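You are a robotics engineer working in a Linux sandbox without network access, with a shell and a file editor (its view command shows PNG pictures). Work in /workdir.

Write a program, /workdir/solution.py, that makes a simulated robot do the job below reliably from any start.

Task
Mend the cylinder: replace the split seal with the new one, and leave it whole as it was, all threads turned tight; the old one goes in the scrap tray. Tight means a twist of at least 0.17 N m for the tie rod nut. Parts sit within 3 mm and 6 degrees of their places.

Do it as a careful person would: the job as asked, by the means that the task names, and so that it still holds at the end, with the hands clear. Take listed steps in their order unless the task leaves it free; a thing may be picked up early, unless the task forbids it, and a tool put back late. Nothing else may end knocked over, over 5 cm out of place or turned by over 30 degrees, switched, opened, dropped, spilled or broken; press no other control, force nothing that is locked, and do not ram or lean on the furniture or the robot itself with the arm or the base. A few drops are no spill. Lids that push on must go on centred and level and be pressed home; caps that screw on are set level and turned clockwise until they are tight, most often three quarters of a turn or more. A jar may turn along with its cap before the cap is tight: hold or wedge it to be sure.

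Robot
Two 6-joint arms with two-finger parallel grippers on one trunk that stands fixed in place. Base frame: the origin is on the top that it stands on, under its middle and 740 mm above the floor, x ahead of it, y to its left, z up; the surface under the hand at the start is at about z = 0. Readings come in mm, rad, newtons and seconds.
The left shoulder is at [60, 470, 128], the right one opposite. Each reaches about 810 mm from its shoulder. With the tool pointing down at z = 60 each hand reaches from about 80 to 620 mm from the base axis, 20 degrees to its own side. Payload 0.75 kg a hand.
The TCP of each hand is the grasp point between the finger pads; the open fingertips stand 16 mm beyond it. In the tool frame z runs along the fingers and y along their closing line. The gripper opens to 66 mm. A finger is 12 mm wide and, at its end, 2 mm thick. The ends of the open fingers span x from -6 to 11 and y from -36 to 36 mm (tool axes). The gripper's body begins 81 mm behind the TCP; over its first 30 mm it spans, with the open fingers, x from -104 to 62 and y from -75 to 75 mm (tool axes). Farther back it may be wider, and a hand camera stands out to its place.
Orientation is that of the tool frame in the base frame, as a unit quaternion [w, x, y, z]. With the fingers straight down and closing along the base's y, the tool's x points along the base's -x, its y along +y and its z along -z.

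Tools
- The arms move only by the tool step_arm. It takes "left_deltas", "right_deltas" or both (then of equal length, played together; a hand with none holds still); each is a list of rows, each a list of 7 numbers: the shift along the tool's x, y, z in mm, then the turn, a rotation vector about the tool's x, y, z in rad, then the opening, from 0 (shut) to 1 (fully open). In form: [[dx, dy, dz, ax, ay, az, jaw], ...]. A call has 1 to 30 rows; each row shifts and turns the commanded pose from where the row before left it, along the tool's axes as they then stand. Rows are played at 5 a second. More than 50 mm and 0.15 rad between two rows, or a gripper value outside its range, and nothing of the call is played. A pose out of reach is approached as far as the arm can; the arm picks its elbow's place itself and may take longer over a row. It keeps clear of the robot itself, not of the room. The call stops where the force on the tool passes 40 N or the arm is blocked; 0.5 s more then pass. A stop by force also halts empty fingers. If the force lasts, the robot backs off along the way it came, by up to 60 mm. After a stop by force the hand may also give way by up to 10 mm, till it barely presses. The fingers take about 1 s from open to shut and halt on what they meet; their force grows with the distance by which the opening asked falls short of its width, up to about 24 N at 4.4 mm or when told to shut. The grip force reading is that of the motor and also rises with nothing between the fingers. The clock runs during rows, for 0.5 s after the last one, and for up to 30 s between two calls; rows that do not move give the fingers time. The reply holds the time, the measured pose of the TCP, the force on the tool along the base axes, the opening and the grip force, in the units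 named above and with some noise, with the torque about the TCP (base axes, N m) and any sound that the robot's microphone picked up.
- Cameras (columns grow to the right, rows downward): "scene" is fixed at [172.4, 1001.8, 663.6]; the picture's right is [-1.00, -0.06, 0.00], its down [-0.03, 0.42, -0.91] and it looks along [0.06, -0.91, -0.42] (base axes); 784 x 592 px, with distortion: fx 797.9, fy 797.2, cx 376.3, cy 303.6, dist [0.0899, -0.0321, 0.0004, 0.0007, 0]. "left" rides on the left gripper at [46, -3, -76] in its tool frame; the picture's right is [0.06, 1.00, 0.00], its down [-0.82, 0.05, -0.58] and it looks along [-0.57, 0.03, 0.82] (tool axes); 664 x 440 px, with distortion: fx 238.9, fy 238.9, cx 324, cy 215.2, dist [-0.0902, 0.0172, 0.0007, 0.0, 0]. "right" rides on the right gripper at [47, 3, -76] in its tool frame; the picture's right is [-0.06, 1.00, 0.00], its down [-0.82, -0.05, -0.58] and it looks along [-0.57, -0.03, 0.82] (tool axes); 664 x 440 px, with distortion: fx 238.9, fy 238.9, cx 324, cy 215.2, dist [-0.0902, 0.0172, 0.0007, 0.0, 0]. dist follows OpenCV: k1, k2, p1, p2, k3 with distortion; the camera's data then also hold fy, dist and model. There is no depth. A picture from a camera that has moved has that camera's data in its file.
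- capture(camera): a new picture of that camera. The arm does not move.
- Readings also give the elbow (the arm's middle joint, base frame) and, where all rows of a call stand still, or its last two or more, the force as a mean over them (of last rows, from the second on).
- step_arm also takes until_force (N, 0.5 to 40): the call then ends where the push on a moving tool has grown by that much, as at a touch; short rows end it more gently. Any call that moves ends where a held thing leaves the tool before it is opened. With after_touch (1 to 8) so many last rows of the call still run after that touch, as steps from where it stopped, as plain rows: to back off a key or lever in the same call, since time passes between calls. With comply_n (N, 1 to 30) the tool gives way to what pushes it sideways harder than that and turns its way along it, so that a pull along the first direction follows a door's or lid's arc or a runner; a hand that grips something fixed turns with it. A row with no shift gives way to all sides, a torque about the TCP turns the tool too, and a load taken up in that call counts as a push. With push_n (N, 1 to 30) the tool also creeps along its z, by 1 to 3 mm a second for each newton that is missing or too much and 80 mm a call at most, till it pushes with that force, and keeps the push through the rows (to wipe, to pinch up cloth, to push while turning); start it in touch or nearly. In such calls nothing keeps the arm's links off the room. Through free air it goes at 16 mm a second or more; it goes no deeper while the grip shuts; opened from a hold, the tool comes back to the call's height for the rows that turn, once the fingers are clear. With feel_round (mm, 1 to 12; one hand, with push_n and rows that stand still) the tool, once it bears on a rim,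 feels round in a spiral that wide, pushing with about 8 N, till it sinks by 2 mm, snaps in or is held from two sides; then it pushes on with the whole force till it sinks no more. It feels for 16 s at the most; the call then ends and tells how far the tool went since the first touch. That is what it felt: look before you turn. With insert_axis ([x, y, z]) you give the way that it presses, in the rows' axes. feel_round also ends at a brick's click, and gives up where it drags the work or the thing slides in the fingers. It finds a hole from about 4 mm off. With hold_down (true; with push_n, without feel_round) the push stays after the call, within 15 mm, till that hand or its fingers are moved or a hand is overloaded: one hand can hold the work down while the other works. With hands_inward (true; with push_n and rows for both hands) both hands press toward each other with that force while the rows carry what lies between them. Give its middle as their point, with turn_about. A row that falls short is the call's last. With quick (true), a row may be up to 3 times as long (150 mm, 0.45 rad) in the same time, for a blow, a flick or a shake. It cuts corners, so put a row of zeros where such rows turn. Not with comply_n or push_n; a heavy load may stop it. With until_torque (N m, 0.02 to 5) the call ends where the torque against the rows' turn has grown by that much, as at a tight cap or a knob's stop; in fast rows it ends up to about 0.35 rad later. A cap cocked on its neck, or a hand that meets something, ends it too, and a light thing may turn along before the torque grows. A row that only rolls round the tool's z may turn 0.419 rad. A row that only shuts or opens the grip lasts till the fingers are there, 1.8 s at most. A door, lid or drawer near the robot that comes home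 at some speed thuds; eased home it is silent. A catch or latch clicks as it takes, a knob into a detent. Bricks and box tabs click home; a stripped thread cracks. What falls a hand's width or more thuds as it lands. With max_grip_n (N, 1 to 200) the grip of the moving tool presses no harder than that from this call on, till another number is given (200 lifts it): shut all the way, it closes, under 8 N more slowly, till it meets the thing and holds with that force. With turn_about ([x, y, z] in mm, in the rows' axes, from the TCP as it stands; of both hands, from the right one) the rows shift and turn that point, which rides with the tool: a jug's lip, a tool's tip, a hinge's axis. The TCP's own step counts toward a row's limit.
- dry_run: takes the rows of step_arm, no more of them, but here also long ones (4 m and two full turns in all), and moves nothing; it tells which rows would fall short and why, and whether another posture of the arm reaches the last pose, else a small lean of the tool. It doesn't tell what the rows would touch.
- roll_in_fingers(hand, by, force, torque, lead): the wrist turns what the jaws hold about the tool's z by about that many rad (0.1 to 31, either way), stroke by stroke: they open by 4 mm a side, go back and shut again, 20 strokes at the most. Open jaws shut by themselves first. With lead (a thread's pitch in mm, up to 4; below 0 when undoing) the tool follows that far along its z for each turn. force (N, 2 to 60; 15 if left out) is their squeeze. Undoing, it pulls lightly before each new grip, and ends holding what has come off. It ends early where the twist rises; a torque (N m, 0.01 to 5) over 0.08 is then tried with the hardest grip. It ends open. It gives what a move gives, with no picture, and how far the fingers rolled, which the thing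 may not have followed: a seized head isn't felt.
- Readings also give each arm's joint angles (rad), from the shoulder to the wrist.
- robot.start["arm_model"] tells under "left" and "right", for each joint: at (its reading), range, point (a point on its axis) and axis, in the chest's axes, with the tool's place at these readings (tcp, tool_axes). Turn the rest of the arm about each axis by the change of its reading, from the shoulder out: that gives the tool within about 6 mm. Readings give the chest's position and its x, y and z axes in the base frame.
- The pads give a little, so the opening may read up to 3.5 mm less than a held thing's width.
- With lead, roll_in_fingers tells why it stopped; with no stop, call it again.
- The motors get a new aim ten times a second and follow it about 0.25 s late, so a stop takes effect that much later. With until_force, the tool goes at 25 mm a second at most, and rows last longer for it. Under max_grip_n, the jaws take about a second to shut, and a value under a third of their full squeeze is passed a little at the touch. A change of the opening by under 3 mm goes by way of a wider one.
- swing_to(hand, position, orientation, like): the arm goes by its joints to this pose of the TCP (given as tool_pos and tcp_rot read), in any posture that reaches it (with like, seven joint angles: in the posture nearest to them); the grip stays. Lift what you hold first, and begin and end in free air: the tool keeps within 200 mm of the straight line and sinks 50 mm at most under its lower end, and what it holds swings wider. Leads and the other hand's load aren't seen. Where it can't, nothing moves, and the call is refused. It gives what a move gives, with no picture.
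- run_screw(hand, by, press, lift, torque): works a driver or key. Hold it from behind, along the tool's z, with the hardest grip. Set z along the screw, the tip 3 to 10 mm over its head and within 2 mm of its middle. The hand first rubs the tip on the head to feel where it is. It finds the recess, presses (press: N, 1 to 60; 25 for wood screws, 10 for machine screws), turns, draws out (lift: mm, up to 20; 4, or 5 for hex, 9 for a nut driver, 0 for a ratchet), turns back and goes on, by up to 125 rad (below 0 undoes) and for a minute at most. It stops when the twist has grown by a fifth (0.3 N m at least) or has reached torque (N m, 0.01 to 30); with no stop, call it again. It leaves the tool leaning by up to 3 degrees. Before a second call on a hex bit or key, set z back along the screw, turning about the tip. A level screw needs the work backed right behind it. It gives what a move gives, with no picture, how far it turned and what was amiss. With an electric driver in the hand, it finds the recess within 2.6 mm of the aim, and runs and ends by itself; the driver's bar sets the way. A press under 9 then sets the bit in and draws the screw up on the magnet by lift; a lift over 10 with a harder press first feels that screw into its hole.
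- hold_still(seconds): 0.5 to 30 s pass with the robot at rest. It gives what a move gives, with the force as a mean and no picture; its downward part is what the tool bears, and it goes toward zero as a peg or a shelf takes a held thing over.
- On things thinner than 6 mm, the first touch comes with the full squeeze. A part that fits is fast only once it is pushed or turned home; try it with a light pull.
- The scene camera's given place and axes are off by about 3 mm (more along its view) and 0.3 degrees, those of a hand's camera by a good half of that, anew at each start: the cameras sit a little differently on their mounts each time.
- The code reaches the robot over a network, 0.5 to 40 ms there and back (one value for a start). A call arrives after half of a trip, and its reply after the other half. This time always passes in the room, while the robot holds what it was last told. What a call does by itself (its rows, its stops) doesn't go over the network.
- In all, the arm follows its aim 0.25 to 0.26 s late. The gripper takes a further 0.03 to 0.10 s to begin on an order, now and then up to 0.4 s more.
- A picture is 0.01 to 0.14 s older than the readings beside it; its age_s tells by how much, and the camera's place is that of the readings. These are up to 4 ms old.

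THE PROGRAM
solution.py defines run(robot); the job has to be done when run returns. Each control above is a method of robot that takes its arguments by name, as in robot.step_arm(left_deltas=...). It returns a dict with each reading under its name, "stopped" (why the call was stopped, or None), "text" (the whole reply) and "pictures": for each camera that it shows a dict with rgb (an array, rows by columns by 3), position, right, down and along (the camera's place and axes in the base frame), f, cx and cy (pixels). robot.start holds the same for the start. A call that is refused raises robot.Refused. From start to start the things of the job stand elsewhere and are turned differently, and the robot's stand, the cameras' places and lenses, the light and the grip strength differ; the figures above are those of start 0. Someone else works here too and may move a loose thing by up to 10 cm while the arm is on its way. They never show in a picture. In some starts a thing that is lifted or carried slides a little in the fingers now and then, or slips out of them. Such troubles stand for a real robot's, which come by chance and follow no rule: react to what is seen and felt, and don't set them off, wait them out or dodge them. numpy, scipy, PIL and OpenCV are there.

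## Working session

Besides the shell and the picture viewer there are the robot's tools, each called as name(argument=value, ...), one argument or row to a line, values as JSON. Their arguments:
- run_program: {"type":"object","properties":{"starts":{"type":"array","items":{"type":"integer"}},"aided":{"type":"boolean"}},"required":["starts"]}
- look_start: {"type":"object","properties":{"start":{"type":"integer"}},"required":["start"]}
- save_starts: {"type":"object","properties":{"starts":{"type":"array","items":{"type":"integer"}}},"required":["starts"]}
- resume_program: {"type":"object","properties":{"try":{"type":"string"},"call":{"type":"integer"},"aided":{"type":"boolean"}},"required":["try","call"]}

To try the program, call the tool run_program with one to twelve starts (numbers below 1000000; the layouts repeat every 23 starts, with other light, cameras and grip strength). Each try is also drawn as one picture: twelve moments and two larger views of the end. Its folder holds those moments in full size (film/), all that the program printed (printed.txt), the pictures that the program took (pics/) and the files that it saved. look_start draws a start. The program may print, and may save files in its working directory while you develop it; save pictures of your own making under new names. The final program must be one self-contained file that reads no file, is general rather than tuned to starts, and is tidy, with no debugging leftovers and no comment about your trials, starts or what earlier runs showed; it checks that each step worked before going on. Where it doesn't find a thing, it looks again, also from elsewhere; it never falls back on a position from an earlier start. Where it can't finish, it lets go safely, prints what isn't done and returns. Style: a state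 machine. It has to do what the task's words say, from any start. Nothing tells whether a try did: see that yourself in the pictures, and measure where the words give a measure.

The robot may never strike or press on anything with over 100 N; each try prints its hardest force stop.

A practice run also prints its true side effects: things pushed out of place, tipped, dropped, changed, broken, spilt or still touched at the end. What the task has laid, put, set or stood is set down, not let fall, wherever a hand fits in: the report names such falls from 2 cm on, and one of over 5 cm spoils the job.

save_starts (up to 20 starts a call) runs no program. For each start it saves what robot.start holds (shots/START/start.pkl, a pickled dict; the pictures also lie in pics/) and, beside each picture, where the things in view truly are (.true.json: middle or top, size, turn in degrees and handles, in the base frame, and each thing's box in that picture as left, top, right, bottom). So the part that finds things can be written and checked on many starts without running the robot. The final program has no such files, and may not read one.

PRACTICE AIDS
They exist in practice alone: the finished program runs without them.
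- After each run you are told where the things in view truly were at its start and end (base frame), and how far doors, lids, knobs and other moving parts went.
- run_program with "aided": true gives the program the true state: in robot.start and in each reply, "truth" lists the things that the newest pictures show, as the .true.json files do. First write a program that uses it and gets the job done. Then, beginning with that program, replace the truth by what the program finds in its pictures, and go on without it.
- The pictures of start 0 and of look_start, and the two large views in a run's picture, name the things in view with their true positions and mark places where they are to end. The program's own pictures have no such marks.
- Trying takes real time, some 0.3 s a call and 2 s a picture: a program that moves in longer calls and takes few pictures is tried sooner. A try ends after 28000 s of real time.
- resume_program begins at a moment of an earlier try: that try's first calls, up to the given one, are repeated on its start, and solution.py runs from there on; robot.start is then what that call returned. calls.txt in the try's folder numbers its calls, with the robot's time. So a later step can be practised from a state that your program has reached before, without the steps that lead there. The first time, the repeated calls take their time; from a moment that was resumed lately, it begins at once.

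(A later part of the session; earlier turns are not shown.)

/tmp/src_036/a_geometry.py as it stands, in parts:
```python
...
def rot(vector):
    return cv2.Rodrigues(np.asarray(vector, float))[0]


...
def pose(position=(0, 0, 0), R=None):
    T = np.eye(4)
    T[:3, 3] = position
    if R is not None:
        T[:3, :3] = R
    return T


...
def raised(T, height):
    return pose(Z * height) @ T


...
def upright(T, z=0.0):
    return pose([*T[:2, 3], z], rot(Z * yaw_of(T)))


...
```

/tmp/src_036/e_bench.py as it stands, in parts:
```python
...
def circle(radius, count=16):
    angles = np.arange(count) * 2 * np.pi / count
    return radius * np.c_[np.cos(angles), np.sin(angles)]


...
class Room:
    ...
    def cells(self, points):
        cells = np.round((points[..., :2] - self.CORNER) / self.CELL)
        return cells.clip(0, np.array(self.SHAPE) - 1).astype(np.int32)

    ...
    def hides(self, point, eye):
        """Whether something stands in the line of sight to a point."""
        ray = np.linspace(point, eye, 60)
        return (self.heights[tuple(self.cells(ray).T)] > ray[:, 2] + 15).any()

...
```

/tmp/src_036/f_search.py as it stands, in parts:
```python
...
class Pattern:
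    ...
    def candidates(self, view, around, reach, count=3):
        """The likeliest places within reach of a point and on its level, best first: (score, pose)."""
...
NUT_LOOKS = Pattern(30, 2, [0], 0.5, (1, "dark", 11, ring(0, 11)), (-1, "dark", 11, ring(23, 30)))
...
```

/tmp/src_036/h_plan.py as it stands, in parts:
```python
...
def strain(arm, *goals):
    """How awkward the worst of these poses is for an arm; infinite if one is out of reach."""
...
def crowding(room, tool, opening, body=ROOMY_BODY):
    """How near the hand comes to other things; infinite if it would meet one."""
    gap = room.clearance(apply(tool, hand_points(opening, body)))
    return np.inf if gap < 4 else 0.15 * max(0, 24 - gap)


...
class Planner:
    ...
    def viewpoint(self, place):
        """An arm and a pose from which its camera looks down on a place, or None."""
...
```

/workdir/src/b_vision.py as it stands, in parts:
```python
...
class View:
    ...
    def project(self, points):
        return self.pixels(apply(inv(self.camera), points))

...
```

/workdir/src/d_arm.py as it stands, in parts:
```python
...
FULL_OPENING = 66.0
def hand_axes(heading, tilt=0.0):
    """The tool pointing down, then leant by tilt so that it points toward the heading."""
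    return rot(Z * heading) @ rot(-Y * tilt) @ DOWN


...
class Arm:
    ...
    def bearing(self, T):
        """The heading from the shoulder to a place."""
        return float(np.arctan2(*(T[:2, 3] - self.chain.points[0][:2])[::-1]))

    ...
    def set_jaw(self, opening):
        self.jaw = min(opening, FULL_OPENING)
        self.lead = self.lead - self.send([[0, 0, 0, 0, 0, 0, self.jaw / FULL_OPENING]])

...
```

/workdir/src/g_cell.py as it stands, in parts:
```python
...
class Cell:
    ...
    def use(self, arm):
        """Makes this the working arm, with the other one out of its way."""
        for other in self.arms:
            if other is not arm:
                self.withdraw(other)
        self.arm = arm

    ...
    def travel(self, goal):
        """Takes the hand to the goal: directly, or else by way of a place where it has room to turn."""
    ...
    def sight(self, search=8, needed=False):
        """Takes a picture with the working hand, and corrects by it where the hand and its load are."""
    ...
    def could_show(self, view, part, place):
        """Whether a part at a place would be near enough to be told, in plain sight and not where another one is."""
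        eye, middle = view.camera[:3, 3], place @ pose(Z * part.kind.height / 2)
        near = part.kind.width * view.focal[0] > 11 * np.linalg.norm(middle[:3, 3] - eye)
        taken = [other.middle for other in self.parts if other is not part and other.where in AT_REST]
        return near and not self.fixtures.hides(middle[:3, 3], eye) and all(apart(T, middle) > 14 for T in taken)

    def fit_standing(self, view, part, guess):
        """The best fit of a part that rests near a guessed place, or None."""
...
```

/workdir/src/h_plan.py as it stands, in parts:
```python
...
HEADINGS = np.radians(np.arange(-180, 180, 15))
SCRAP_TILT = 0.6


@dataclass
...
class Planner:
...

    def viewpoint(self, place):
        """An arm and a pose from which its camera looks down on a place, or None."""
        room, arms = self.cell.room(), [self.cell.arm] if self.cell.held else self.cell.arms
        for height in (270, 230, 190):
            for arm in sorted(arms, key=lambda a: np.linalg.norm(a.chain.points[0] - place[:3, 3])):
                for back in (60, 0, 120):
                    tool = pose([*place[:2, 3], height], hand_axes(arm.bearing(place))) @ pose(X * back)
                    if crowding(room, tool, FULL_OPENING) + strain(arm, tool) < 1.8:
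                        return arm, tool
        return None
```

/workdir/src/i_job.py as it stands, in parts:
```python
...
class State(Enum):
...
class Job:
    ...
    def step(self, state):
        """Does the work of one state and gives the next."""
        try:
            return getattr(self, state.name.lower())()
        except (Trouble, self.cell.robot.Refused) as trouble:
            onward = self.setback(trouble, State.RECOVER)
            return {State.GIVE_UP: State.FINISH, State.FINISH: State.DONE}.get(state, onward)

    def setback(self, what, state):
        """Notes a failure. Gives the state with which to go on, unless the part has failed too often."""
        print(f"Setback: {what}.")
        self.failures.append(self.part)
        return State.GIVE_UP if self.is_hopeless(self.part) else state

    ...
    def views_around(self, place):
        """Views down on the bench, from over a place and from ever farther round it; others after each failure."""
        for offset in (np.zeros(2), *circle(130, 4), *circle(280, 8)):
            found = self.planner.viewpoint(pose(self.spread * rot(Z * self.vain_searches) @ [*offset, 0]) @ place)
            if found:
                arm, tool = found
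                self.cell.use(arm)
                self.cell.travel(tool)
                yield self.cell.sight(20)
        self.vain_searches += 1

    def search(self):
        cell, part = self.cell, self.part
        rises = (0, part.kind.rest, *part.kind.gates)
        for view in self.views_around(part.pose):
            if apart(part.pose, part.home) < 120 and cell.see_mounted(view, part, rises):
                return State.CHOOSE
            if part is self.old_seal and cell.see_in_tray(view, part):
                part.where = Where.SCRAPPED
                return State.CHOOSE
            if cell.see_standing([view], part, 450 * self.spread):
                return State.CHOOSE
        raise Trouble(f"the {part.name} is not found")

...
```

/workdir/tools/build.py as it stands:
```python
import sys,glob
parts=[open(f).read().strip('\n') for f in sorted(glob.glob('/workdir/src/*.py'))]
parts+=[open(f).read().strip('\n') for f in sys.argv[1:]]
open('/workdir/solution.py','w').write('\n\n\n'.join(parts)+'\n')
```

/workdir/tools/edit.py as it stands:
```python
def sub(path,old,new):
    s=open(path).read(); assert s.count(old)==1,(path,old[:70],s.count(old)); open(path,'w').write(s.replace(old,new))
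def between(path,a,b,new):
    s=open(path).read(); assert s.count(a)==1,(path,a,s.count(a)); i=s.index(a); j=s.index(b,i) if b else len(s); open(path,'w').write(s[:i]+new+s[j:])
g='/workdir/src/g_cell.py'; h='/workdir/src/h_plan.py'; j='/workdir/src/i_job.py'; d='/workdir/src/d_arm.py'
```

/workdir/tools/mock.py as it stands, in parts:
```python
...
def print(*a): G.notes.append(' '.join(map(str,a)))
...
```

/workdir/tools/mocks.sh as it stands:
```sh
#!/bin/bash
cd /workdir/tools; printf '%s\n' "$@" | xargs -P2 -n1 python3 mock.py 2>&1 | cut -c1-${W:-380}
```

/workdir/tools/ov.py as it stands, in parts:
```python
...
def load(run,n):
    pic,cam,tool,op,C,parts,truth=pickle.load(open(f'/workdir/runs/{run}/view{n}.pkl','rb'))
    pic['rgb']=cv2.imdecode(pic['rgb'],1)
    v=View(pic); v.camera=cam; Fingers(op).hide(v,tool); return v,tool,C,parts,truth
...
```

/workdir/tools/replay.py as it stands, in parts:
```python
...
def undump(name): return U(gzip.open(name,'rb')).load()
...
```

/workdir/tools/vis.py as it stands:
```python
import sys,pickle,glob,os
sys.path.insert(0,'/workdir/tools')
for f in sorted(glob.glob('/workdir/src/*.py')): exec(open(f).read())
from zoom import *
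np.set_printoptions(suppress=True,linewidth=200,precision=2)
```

```bash
cd /workdir/tools; cat ov.py | head -40; cat > /tmp/d1.py <<'E'
import sys; sys.path.insert(0,'/workdir/tools')
from replay import *
run='037_start186'
job,_=undump(f'/workdir/runs/{run}/state244.pkl'); c=job.cell; p=job.part
print([(q.name,q.where.name,q.pose[:3,3].round()) for q in c.parts])
for n in (246,248,250,252,254,328):
    v,tool,C,parts,truth=load(run,n)
    print(n,'eye',v.camera[:3,3].round(), 'pix',v.project(np.array([[123,-191,11.]])).round())
    for score,place in NUT_LOOKS.candidates(v,upright(p.pose)[:3,3],450,8):
        if score>0.3:
            f=c.fit_standing(v,p,place)
            print('  ',round(score,2),place[:3,3].round(),c.could_show(v,p,place),c.fixtures.hides(place[:3,3]+Z*11,v.camera[:3,3]),f and (round(f.support,2),f.pose[:3,3].round(),f.count))
h=c.fixtures.heights
i,j=c.fixtures.cells(np.array([123.,-191]))
np.set_printoptions(linewidth=250)
print(h[i-24:i+8:2,j-20:j+21:2].astype(int))
E
python3 /tmp/d1.py
```

```text
from vis import *
def load(run,n):
    pic,cam,tool,op,C,parts,truth=pickle.load(open(f'/workdir/runs/{run}/view{n}.pkl','rb'))
    pic['rgb']=cv2.imdecode(pic['rgb'],1)
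    v=View(pic); v.camera=cam; Fingers(op).hide(v,tool); return v,tool,C,parts,truth
def draw(v,bodies,box=(0,0,664,440),sc=1,gamma=.7):
    d=[(v.project(apply(T,visible_edges(v,S,T,[b for b in bodies if b[0] is not S])[:,:3])),c) for (S,T),c in zip(bodies,[(0,0,255),(0,255,0),(255,0,255),(255,255,0)]*3)]
    return zoom(v.rgb,box,sc,gamma,0,d)
if __name__=='__main__':
    ims=[]
    for a in sys.argv[2:]:
        if '_' in a: run=a; continue
        v=load(run,a)[0]; ims.append(cv2.putText(zoom(v.rgb,(0,0,664,440),float(sys.argv[1]),.7,0),a,(5,15),0,.5,(0,255,255)))
    tile(ims,2 if len(ims)<5 else 3,'/workdir/v/a.png')
[('first nut', 'ON_BENCH', array([ 122., -196.,   -1.])), ('second nut', 'ON_BENCH', array([ 286., -259.,   -0.])), ('third nut', 'ON_BENCH', array([169., -89.,  22.])), ('fourth nut', 'LOST', array([  58., -157.,   22.])), ('head', 'MOUNTED', array([ 242., -106.,  110.])), ('barrel', 'MOUNTED', array([ 242., -106.,   34.])), ('split seal', 'MOUNTED', array([ 242., -106.,   50.])), ('new seal', 'ON_BENCH', array([182.,   4.,  -1.]))]
246 eye [  55. -263.  345.] pix [[278. 119.]]
   1.0 [ 286. -259.    0.] False False None
   1.0 [ 124. -195.    0.] False False None
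   0.76 [ 134. -315.    0.] True False None
   0.75 [ 236. -145.    0.] False True None
   0.74 [ 264. -145.    0.] False True None
   0.72 [ 32. -45.   0.] True False (0.25, array([ 20., -47.,  11.]), 24)
   0.52 [-362. -249.    0.] False True None
   0.51 [ 46. -33.   0.] True False None
248 eye [ 147. -251.  343.] pix [[359.  93.]]
   1.0 [ 288. -259.    0.] False False None
   0.99 [ 122. -195.    0.] False False None
   0.98 [170. -95.   0.] False False None
   0.81 [ 242. -145.    0.] False True None
   0.79 [-54.  21.   0.] False True None
   0.72 [ 38. -43.   0.] True False (0.27, array([ 38., -51.,  11.]), 22)
   0.62 [ 22. -53.   0.] True False (0.22, array([ 33., -52.,  11.]), 23)
   0.57 [-20. -13.   0.] False True None
250 eye [  56. -192.  342.] pix [[268.  60.]]
   1.0 [ 282. -257.    0.] False False None
   1.0 [ 124. -195.    0.] False False None
   0.96 [168. -91.   0.] False False None
   0.72 [ 238. -147.    0.] False True None
   0.71 [ 256. -147.    0.] False True None
   0.65 [ 34. -47.   0.] True False None
   0.56 [ 6. 63.  0.] False True None
   0.54 [438. -67.   0.] False True None
252 eye [  53. -397.  343.] pix [[287. 199.]]
   1.0 [ 284. -261.    0.] False False None
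   0.65 [ 34. -45.   0.] False False None
   0.62 [ -64. -429.    0.] False True None
   0.6 [-36. 109.   0.] False True None
   0.56 [ 150. -435.    0.] False True None
   0.56 [ -82. -429.    0.] False True None
   0.53 [ -46. -431.    0.] False True None
   0.53 [-100. -429.    0.] False True None
254 eye [ 270. -230.  340.] pix [[447. -20.]]
   1.0 [ 288. -259.    0.] False False None
   0.74 [ 240. -147.    0.] False True None
   0.74 [-28.  23.   0.] False True None
   0.69 [-30.  57.   0.] False True None
   0.64 [ 258. -145.    0.] False True None
   0.62 [ 222. -145.    0.] False True None
   0.61 [ 44. -41.   0.] True False (0.26, array([ 50., -32.,  12.]), 23)
   0.57 [164. -91.   0.] False False None
328 eye [  52. -260.  338.] pix [[276. 122.]]
   1.0 [ 286. -259.    0.] False False None
   0.99 [ 122. -195.    0.] False False None
   0.85 [ 132. -317.    0.] True False (0.94, array([ 144., -315.,   11.]), 16)
   0.75 [ 264. -145.    0.] False True None
   0.74 [ 236. -145.    0.] False True None
   0.7 [ 32. -45.   0.] True False (0.38, array([ 45., -46.,  11.]), 24)
   0.6 [ -2. 109.   0.] False True None
   0.55 [ 46. -33.   0.] True False None
[[0 0 0 0 0 0 0 0 0 0 0 0 0 0 0 0 0 0 0 0 0]
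 [0 0 0 0 0 0 0 0 0 0 0 0 0 0 0 0 0 0 0 0 0]
 [0 0 0 0 0 0 0 0 0 0 0 0 0 0 0 0 0 0 0 0 0]
 [0 0 0 0 0 0 0 0 0 0 0 0 0 0 0 0 0 0 0 0 0]
 [0 0 0 0 0 0 0 0 0 0 0 0 0 0 0 0 0 0 0 0 0]
 [0 0 0 0 0 0 0 0 0 0 0 0 0 0 0 0 0 0 0 0 0]
 [0 0 0 0 0 0 0 0 0 0 0 0 0 0 0 0 0 0 0 0 0]
 [0 0 0 0 0 0 0 0 0 0 0 0 0 0 0 0 0 0 0 0 0]
 [0 0 0 0 0 0 0 0 0 0 0 0 0 0 0 0 0 0 0 0 0]
 [0 0 0 0 0 0 0 0 0 0 0 0 0 0 0 0 0 0 0 0 0]
 [0 0 0 0 0 0 0 0 0 0 0 0 0 0 0 0 0 0 0 0 0]
 [0 0 0 0 0 0 0 0 0 0 0 0 0 0 0 0 0 0 0 0 0]
 [0 0 0 0 0 0 0 0 0 0 0 0 0 0 0 0 0 0 0 0 0]
 [0 0 0 0 0 0 0 0 0 0 0 0 0 0 0 0 0 0 0 0 0]
 [0 0 0 0 0 0 0 0 0 0 0 0 0 0 0 0 0 0 0 0 0]
 [0 0 0 0 0 0 0 0 0 0 0 0 0 0 0 0 0 0 0 0 0]]
```

```bash
cd /workdir/tools; cp -r ../src /tmp/src_037; python3 - <<'E'
from edit import *
sub(h,'''SCRAP_TILT = 0.6
''','''SCRAP_TILT = 0.6
LOOKED_OVER = (0, -520), (520, 520)     # corners of the part of the bench over which a searching hand keeps off walls
''')
between(h,'    def viewpoint(self, place):',None,'''    def viewpoint(self, spot):
        """An arm and a pose from which its camera looks down on a spot, or None."""
        room, arms = self.cell.room(), [self.cell.arm] if self.cell.held else self.cell.arms
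        place = pose([*np.clip(spot, *LOOKED_OVER), 0])
        for height in (270, 230, 190):
            for arm in sorted(arms, key=lambda a: np.linalg.norm(a.chain.points[0] - place[:3, 3])):
                for back in (60, 0, 120):
                    tool = raised(place, height) @ pose(R=hand_axes(arm.bearing(place))) @ pose(X * back)
                    if crowding(room, tool, FULL_OPENING) + strain(arm, tool) < 1.8:
                        return arm, tool
        return None
''')
between(j,'''        for offset in (np.zeros(2), *circle(130, 4), *circle(280, 8)):''','    def search(self):','''        cell, turn = self.cell, rot(Z * self.vain_searches)[:2, :2]
        for offset in (np.zeros(2), *circle(130, 4), *circle(280, 8)):
            found = self.planner.viewpoint(place[:2, 3] + self.spread * turn @ offset)
            if found:
                arm, tool = found
                cell.use(arm)
                cell.travel(tool)
                if not cell.held and arm.jaw < FULL_OPENING:
                    arm.set_jaw(FULL_OPENING)
                yield cell.sight(20)

''')
sub(j,'''            onward = self.setback(trouble, State.RECOVER)
''','''            self.vain_searches += state in (State.SURVEY, State.SEARCH, State.SCRAP)
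            onward = self.setback(trouble, State.RECOVER)
''')
E
cd ..; awk 'length>120{print FILENAME": "FNR}' src/*.py; grep -n "viewpoint" -r src dev tools | grep -v "\.pyc"; time tools/mocks.sh 0/1/1/1 24/2/1/1 27/3/1/1 30/4/1/1
```

```text
src/h_plan.py:206:    def viewpoint(self, spot):
src/i_job.py:118:            found = self.planner.viewpoint(place[:2, 3] + self.spread * turn @ offset)
OK  24/2 cyl [ 247. -104.] tray [ 193. -284.] seal [381. -17.] steps 128 link 18  elbow 0.99 cpu 43
    moved new seal [313.  22.]; FELL nut 1 [-118.  -78.   11.] lean 1.6 az 68; FETCH nut 1 r [ 105. -170.] h110 t0.0; FETCH nut 1 r [ 124. -180.] h173 t0.2; PARK nut 1 r [  87. -198.] h170 t0.0; FETCH nut 1 r [  92. -191.] h80 t0.6; PARK nut 1 r [ 346. -386.] h104 t1.0; FETCH nut 1 r [ 345. -380.] h104 t0.0; FIT nut 1 r [275. -76.] h61 t0.0; FELL nut 2 [133. -73.  11.] lean 1.6
OK  0/1 cyl [243.   0.] tray [ 253. -291.] seal [367. -42.] steps 128 link 48  elbow 0.66 cpu 50
    moved head [ 93. 205.]; FELL nut 1 [ -6. 122.  11.] lean 1.6 az 48; FETCH nut 1 l [240. 145.] h75 t0.0; FETCH nut 1 l [243. 129.] h48 t0.6; PARK nut 1 l [213. 150.] h-123 t1.0; FETCH nut 1 l [210. 145.] h-165 t0.0; FIT nut 1 l [271.  28.] h-65 t0.0; FELL nut 2 [ -65. -160.   11.] lean 1.6 az 101; FETCH nut 2 r [ 225. -155.] h5 t0.0; FETCH nut 2 r [ 179. -163.] h-79 t0.2; PA
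OK  27/3 cyl [237.   3.] tray [ 149. -151.] seal [102.  64.] steps 116 link 66  elbow 0.69 cpu 37
    moved new seal [ 87. 125.]; FELL nut 1 [ 17. 132.  11.] lean 3.1 az -94; FETCH nut 1 l [285. 160.] h-25 t0.0; FETCH nut 1 l [248. 137.] h-15 t1.0; PARK nut 1 l [320. 255.] h45 t0.6; FETCH nut 1 l [308. 243.] h-135 t0.6; PARK nut 1 l [317. 166.] h-108 t1.0; FETCH nut 1 l [315. 160.] h60 t0.0; FIT nut 1 l [265.  31.] h-65 t0.0; FELL nut 2 [ 103. -163.   11.] lean 0.0 az 0; FE
OK  30/4 cyl [ 244. -106.] tray [ 266. -389.] seal [314.  39.] steps 128 link 48  elbow 0.54 cpu 50
    moved barrel [ 307. -231.]; FELL nut 1 [ -68. -101.   11.] lean 0.0 az 0; FETCH nut 1 r [ 120. -200.] h135 t0.0; FETCH nut 1 r [ 172. -207.] h-165 t0.4; PARK nut 1 r [ 349. -516.] h-9 t0.4; FETCH nut 1 r [ 345. -515.] h-9 t0.0; FIT nut 1 r [272. -78.] h62 t0.0; FELL nut 2 [-206.  -83.   11.] lean 1.6 az -177; FETCH nut 2 r [  60. -170.] h33 t0.0; FETCH nut 2 r [  40. -189.]
real	1m41.831s
user	2m52.358s
sys	0m8.785s
```

```bash
cd /workdir; python3 tools/build.py dev/hook.py; for r in 020 023 024 029 031 032 036; do grep -h "has left the fingers" runs/${r}_start*/printed.txt; done | sort | uniq -c; cat dev/hook.py | head -150
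```

```text
      1 Setback: the barrel has left the fingers.
      2 Setback: the first nut has left the fingers.
      2 Setback: the head has left the fingers.
      1 Setback: the second nut has left the fingers.
      1 Setback: the third nut has left the fingers.
      1 lift: the nut 3 has left the fingers
import pickle, os, sys, time, types, io
np.set_printoptions(suppress=True,linewidth=220,precision=1)
LOG=open('log.txt','w',buffering=1)
def log(*a): print(*a,file=LOG)
DEG=np.array([1,1,1,57.3,57.3,57.3])
RESUME=None
class Spy:
    def __init__(s,robot,n=0): s.r=robot; s.n=n; s.start=robot.start; s.Refused=robot.Refused; s.truth=robot.start.get('truth'); s.t=0; s.calls=open('replies.txt','w',buffering=1); s.pic=None
    def __getattr__(s,k):
        if k.startswith('__'): raise AttributeError(k)
        def f(**kw):
            s.n+=1; r=getattr(s.r,k)(**kw)
            if k=='capture': s.truth=r.get('truth'); s.pic=r['pictures'][kw['camera']]
            s.t=r.get('time_s',s.t); side='left' if 'left_deltas' in kw or kw.get('hand')=='left' else 'right'
            extra=[l for l in r['text'].split('\n') if not l.startswith(('left_','right_','chest','time_s','left joints','right joints','stops so far'))]
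            if k!='capture' and extra: log('   !',s.n,[e[:150] for e in extra])
            print(s.n,s.t,k,{a:(b if not a.endswith('deltas') else len(b)) for a,b in kw.items()},side,*([r.get(side+x) for x in ('_tool_pos','_ft_force','_moment','_width','_grasp_force')] if k!='capture' else []),file=s.calls)
            return r
        return f
    def true(s,name,near=None):
        L=[t for t in s.truth or [] if name in t['name'] and 'centre' in t]
        if near is not None: L=sorted(L,key=lambda t:np.linalg.norm(np.array(t['centre'])-near))[:1]
        return [(t['centre'][:2],t['foot_top_z'],t['yaw'],t['tilt']) for t in L]
KINDS={k:v for k,v in list(globals().items()) if k.endswith('_KIND')}
def register():
    G=register.__globals__
    class M(types.ModuleType):
        def __getattr__(s,k):
            try: return G[k]
            except KeyError: raise AttributeError(k)
    sys.modules[G['__name__']]=M(G['__name__'])
class P(pickle.Pickler):
    def persistent_id(s,o):
        if isinstance(o,Spy): return 'robot'
        if isinstance(o,Kind): return next(k for k,v in KINDS.items() if v is o)
        if isinstance(o,Enum): return f'{type(o).__name__}.{o.name}'
class U(pickle.Unpickler):
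    def persistent_load(s,k): return R if k=='robot' else eval(k)
    def find_class(s,m,n): return globals()[n] if n in ('Job','Cell','Planner','Part','Arm','Chain','PoseError','Room') else super().find_class(m,n)
def dump(o,name):
    import gzip
    with gzip.open(name,'wb',1) as f: P(f).dump(o)
def undump(name):
    import gzip
    return U(gzip.open(name,'rb')).load()
def tname(p): return p.name if p.kind is not NUT_KIND else 'nut'
def wrap(cls,name):
    def deco(f):
        old=getattr(cls,name); setattr(cls,name,lambda *a,**k: f(old,*a,**k))
    return deco
def shift(cell): return getattr(cell,'shift',np.zeros(3))
def world(cell,T): return np.r_[T[:3,3]+shift(cell),np.degrees([yaw_of(T),lean_of(T)])]
@wrap(Job,'step')
def _(old,job,state):
    for a in job.cell.arms: a.reply=None
    job.cell.fixtures.field=None
    dump((job,state),f'state{R.n}.pkl') if state is not State.CHOOSE else None
    if state is not State.CHOOSE: log(f'== {state.name} {job.part and job.part.name} call {R.n} t {R.t} cpu {time.process_time():.0f}')
    n=len(job.failures); new=old(job,state)
    if len(job.failures)>n: log('   FAILED ->',new.name)
    return new
_print=print
def print(*a,**k):
    if 'file' not in k: _print('   PRINT',*a,file=LOG)
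    _print(*a,**k)
@wrap(Cell,'see_cylinder')
def _(old,cell,view):
    ok=old(cell,view); t=R.true('piston rod')
    if ok and t: cell.shift=np.r_[np.array(t[0][0])-cell.cylinder[:2,3],0]
    log('  cylinder',ok and cell.cylinder[:3,3],ok and np.degrees(yaw_of(cell.cylinder)),t); return ok
FITS=[]
_Fit=Fit.__init__
def _init(s,*a,**k): _Fit(s,*a,**k); FITS.append(s)
Fit.__init__=_init
def fits():
    r=' '.join(f'{f.support:.2f}/{f.count}' for f in FITS) if len(FITS)<5 else ' '.join(f'{f.support*100:.0f}' for f in FITS[:-1])+f' {FITS[-1].support:.2f}/{FITS[-1].count}'; FITS.clear(); return r
@wrap(Cell,'sight')
def _(old,cell,*a,**k):
    t=cell.arm.tool; FITS.clear(); p=cell.held; h=p and p.in_hand
    try: return old(cell,*a,**k)
    finally:
        a_=cell.arm
        log('  sight',R.n,a_.side[0],fits(),'fix',difference(a_.tool,t)*DEG,'at',a_.tool[:3,3]+shift(cell),*(('load',world(cell,cell.load),'slid',difference(p.in_hand,h)*DEG,R.true(tname(p),cell.load[:3,3])) if p else ()))
        pic=dict(R.pic); pic['rgb']=cv2.imencode('.png',np.asarray(pic['rgb']))[1]
        pickle.dump((pic,a_.tool@a_.mount,a_.tool,a_.opening,cell.cylinder,[(q.name,q.where.name,q.pose if q is not p else cell.load) for q in cell.parts],R.truth),open(f'view{R.n}.pkl','wb'))
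@wrap(Cell,'see_standing')
def _(old,cell,views,part,reach):
    FITS.clear(); ok=old(cell,views,part,reach); log('  standing',part.name,ok,fits(),world(cell,part.pose),R.true(tname(part),part.pose[:3,3]),part.port); return ok
@wrap(Cell,'see_mounted')
def _(old,cell,view,part,*a):
    FITS.clear(); r=old(cell,view,part,*a); FF=FITS[:]; log('  mounted',part.name,fits(),r,'rise %.1f'%part.rise,difference(max(FF,key=lambda f:f.support).pose,part.home)*DEG,R.true(tname(part),part.home[:3,3]),R.true('piston rod')); return r
@wrap(Cell,'see_tray')
def _(old,cell,*a):
    ok=old(cell,*a); log('  tray',ok,ok and world(cell,cell.tray),R.true('tray')); return ok
@wrap(Cell,'see_in_tray')
def _(old,cell,*a):
    FITS.clear(); ok=old(cell,*a); log('  in tray',ok,fits(),R.true('split'),R.true('tray')); return ok
@wrap(Cell,'travel')
def _(old,cell,goal):
    n=R.n; old(cell,goal); log('  travel',cell.arm.side[0],n,R.n,goal[:3,3]+shift(cell),'heading %.0f'%np.degrees(yaw_of(goal)),'q',np.round(cell.arm.angles,2).tolist(),'miss',difference(cell.arm.tool,goal)[:3])
@wrap(Arm,'settle')
def _(old,arm,goal,point=(0,0,0),*a,**k):
    n=R.n; ok=old(arm,goal,point,*a,**k); log('  settle',ok,R.n-n,difference(arm.tool@pose(point),goal@pose(point))*DEG); return ok
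@wrap(Arm,'move')
def _(old,arm,goal,*a,**k):
    try: old(arm,goal,*a,**k)
    finally:
        if k.get('touching'): log('  move',R.n,'z %.1f'%goal[2,3],'miss',difference(arm.tool,goal)*DEG,'F',arm.force)
@wrap(Arm,'roll')
def _(old,arm,angle,*a,**k):
    r=old(arm,angle,*a,**k)
    if arm.jaw==0: log('  roll',R.n,'%.2f %.2f M %.2f w %.1f g %.1f'%(angle,r,arm.moment[2],arm.opening,arm.grip_force),arm.tool[:3,3])
    return r
@wrap(Cell,'take')
def _(old,cell,part):
    try: old(cell,part)
    finally: log('  take',R.n,cell.arm.opening,cell.arm.grip_force,part.in_hand is not None and apply(part.in_hand,Z*part.kind.contact))
@wrap(Arm,'read')
def _(old,arm,reply):
    arm.grip_force=float(reply[arm.side+'_grasp_force']); arm.reply=reply; return old(arm,reply)
Job.distrust_grip=False; Job.vain_searches=0
def run(robot):
    global R
    register()
    if 'left' in robot.start.get('pictures',{}) and 'right' in robot.start.get('pictures',{}):
        R=Spy(robot); Job(R).run()
    else:
        name,n,*stop=next(l for l in open('/workdir/dev/resume.txt') if l.split()[0].split('start')[-1]==os.getcwd().split('start')[-1]).split(); R=Spy(robot,int(n)); job,state=undump(f'/workdir/runs/{name}/state{n}.pkl')
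        for _ in range(job.STEPS):
            state=job.step(state)
            if state is State.DONE or stop and state.name==stop[0] and stop[1] in job.part.name: break
    log('END',R.n,R.t,time.process_time())
```

```bash
cd /workdir; for r in 023 024 029 031 032 036; do grep -H -v "whole and tight" runs/${r}_start*/printed.txt; done | sed 's/runs\///; s/\/printed.txt//' | cut -c1-130 | uniq -c | head -90
```

```text
      1 023_start10:Setback: the barrel has left the fingers.
      1 023_start10:Setback: stopped in row 20 (left hand): the held thing left the tool; the commanded pose is now the measured one.
      1 023_start10:Setback: stopped in row 10 (right hand): the held thing left the tool; the commanded pose is now the measured one.
     12 023_start51:Setback: the right hand has no free way to [216. -71. 205.].
      1 023_start51:Not done: fourth nut (fetch), third nut (fetch), second nut (fetch), first nut (fetch), head (fetch), barrel (fetch), 
      1 023_start7:Setback: the fourth nut is still on its thread.
      1 023_start7:Setback: the fingers shut to 0 mm, not on the fourth nut.
      1 024_start51:Setback: the third nut is not as it was last seen.
      2 024_start69:Setback: the barrel is not as it was last seen.
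      1 024_start70:Setback: the barrel is not as it was last seen.
      1 024_start75:Setback: the head has left the fingers.
      1 024_start76:Setback: stopped in row 13 (right hand): the force on the tool passed its limit at 45 N (the readings are from after t
      1 024_start77:Setback: stopped in row 7 (right hand): the held thing left the tool; the commanded pose is now the measured one.
      1 024_start77:Setback: the first nut is not as it was last seen.
      1 024_start77:Setback: stopped in row 9 (right hand): the held thing left the tool; the commanded pose is now the measured one.
      1 024_start79:Setback: stopped in row 4 (left hand): the held thing left the tool; the commanded pose is now the measured one.
      1 024_start80:Setback: the first nut has left the fingers.
      1 024_start80:Setback: the first nut is not as it was last seen.
      1 024_start80:Setback: the second nut is not as it was last seen.
      1 024_start80:Setback: stopped in row 7 (right hand): the held thing left the tool; the commanded pose is now the measured one.
      1 024_start80:Setback: the fourth nut is not as it was last seen.
      1 029_start115:Setback: stopped in row 22 (left hand): the held thing left the tool; the commanded pose is now the measured one.
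      1 029_start115:Setback: stopped in row 7 (left hand): the held thing left the tool; the commanded pose is now the measured one.
      1 029_start116:Setback: the head is not as it was last seen.
      1 029_start118:Setback: the first nut is not as it was last seen.
      1 029_start119:Setback: the first nut has left the fingers.
     11 029_start119:Setback: the first nut is not found.
      1 029_start119:Not done: first nut (search), new seal (fetch), split seal (grip), barrel (grip), head (grip), fourth nut (unscrew), 
      1 029_start120:Setback: stopped in row 16 (right hand): the held thing left the tool; the commanded pose is now the measured one.
      1 029_start120:Setback: the new seal has swung in the fingers.
      1 029_start120:Setback: the third nut has left the fingers.
      2 029_start120:Setback: the third nut is not as it was last seen.
      1 029_start123:Setback: the fingers are 18 mm apart, not on the second nut.
      1 029_start123:Setback: the twist on the second nut has only reached 0.10 N m.
      2 029_start125:Setback: the fourth nut is not as it was last seen.
      1 029_start125:Setback: the twist on the second nut has only reached 0.22 N m.
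      2 031_start140:Setback: the head is not as it was last seen.
      1 032_start147:Setback: the third nut is not as it was last seen.
      1 032_start148:Setback: the fingers are 18 mm apart, not on the first nut.
      1 032_start149:Setback: the fingers are 5 mm apart, not on the fourth nut.
      1 032_start149:Setback: the fingers are 18 mm apart, not on the first nut.
      1 032_start207:Setback: dropped.
      5 032_start207:Setback: the first nut is not found.
      3 032_start208:Setback: dropped.
      1 032_start208:Setback: the first nut is not as it was last seen.
      5 032_start208:Setback: neither hand can get at the second nut.
      3 032_start209:Setback: dropped.
      1 032_start209:Setback: the first nut is not as it was last seen.
      2 032_start209:Setback: the fingers shut to 28 mm, not on the first nut.
      1 032_start209:Setback: the fingers shut to 26 mm, not on the first nut.
      1 032_start209:Setback: the fingers shut to 25 mm, not on the first nut.
      1 032_start210:Setback: dropped.
      1 032_start210:Setback: the fingers are 0 mm apart, not on the first nut.
      1 032_start210:Setback: stopped in row 14 (left hand): the held thing left the tool; the commanded pose is now the measured one.
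      3 032_start210:Setback: the first nut is not found.
      2 032_start211:Setback: dropped.
      1 032_start211:Setback: the fingers are 0 mm apart, not on the second nut.
      1 032_start211:Setback: dropped.
      5 032_start211:Setback: neither hand can get at the first nut.
      3 032_start212:Setback: dropped.
      1 032_start212:Setback: the fingers are 0 mm apart, not on the third nut.
      3 032_start212:Setback: the first nut is not as it was last seen.
      1 032_start212:Setback: the second nut has left the fingers.
      1 032_start212:Setback: the fingers are 18 mm apart, not on the fourth nut.
      2 032_start213:Setback: dropped.
      1 032_start213:Setback: the fingers are 0 mm apart, not on the second nut.
      1 032_start213:Setback: dropped.
      5 032_start213:Setback: neither hand can get at the third nut.
      3 032_start214:Setback: dropped.
      5 032_start214:Setback: neither hand can get at the first nut.
      1 036_start161:Setback: stopped in row 3 (right hand): the held thing left the tool; the commanded pose is now the measured one.
      1 036_start162:Setback: the fingers are 0 mm apart, not on the third nut.
      1 036_start162:Setback: the fingers are 15 mm apart, not on the third nut.
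      1 036_start162:Setback: the twist on the third nut has only reached 0.08 N m.
      2 036_start162:Setback: the twist on the third nut has only reached 0.09 N m.
      1 036_start162:Setback: the twist on the third nut has only reached 0.08 N m.
      1 036_start162:Setback: the twist on the third nut has only reached 0.05 N m.
      2 036_start162:Setback: the twist on the third nut has only reached 0.07 N m.
      3 036_start162:Setback: the twist on the third nut has only reached 0.08 N m.
      1 036_start162:Not done: second nut (tighten), first nut (tighten), fourth nut (tighten), third nut (tighten)
      2 036_start163:Setback: the barrel is not as it was last seen.
      5 036_start166:Setback: the cylinder is not seen as it should be.
      1 036_start166:Setback: stopped in row 6 (left hand): the held thing left the tool; the commanded pose is now the measured one.
      2 036_start167:Setback: the head is not as it was last seen.
      1 036_start168:Setback: stopped in row 12 (right hand): the held thing left the tool; the commanded pose is now the measured one.
      1 036_start168:Setback: the head has left the fingers.
     11 036_start168:Setback: neither hand can get at the first nut.
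      1 036_start168:Not done: fourth nut (fetch), third nut (fetch), second nut (fetch), first nut (search)
      2 036_start172:Setback: the second nut is not as it was last seen.
```

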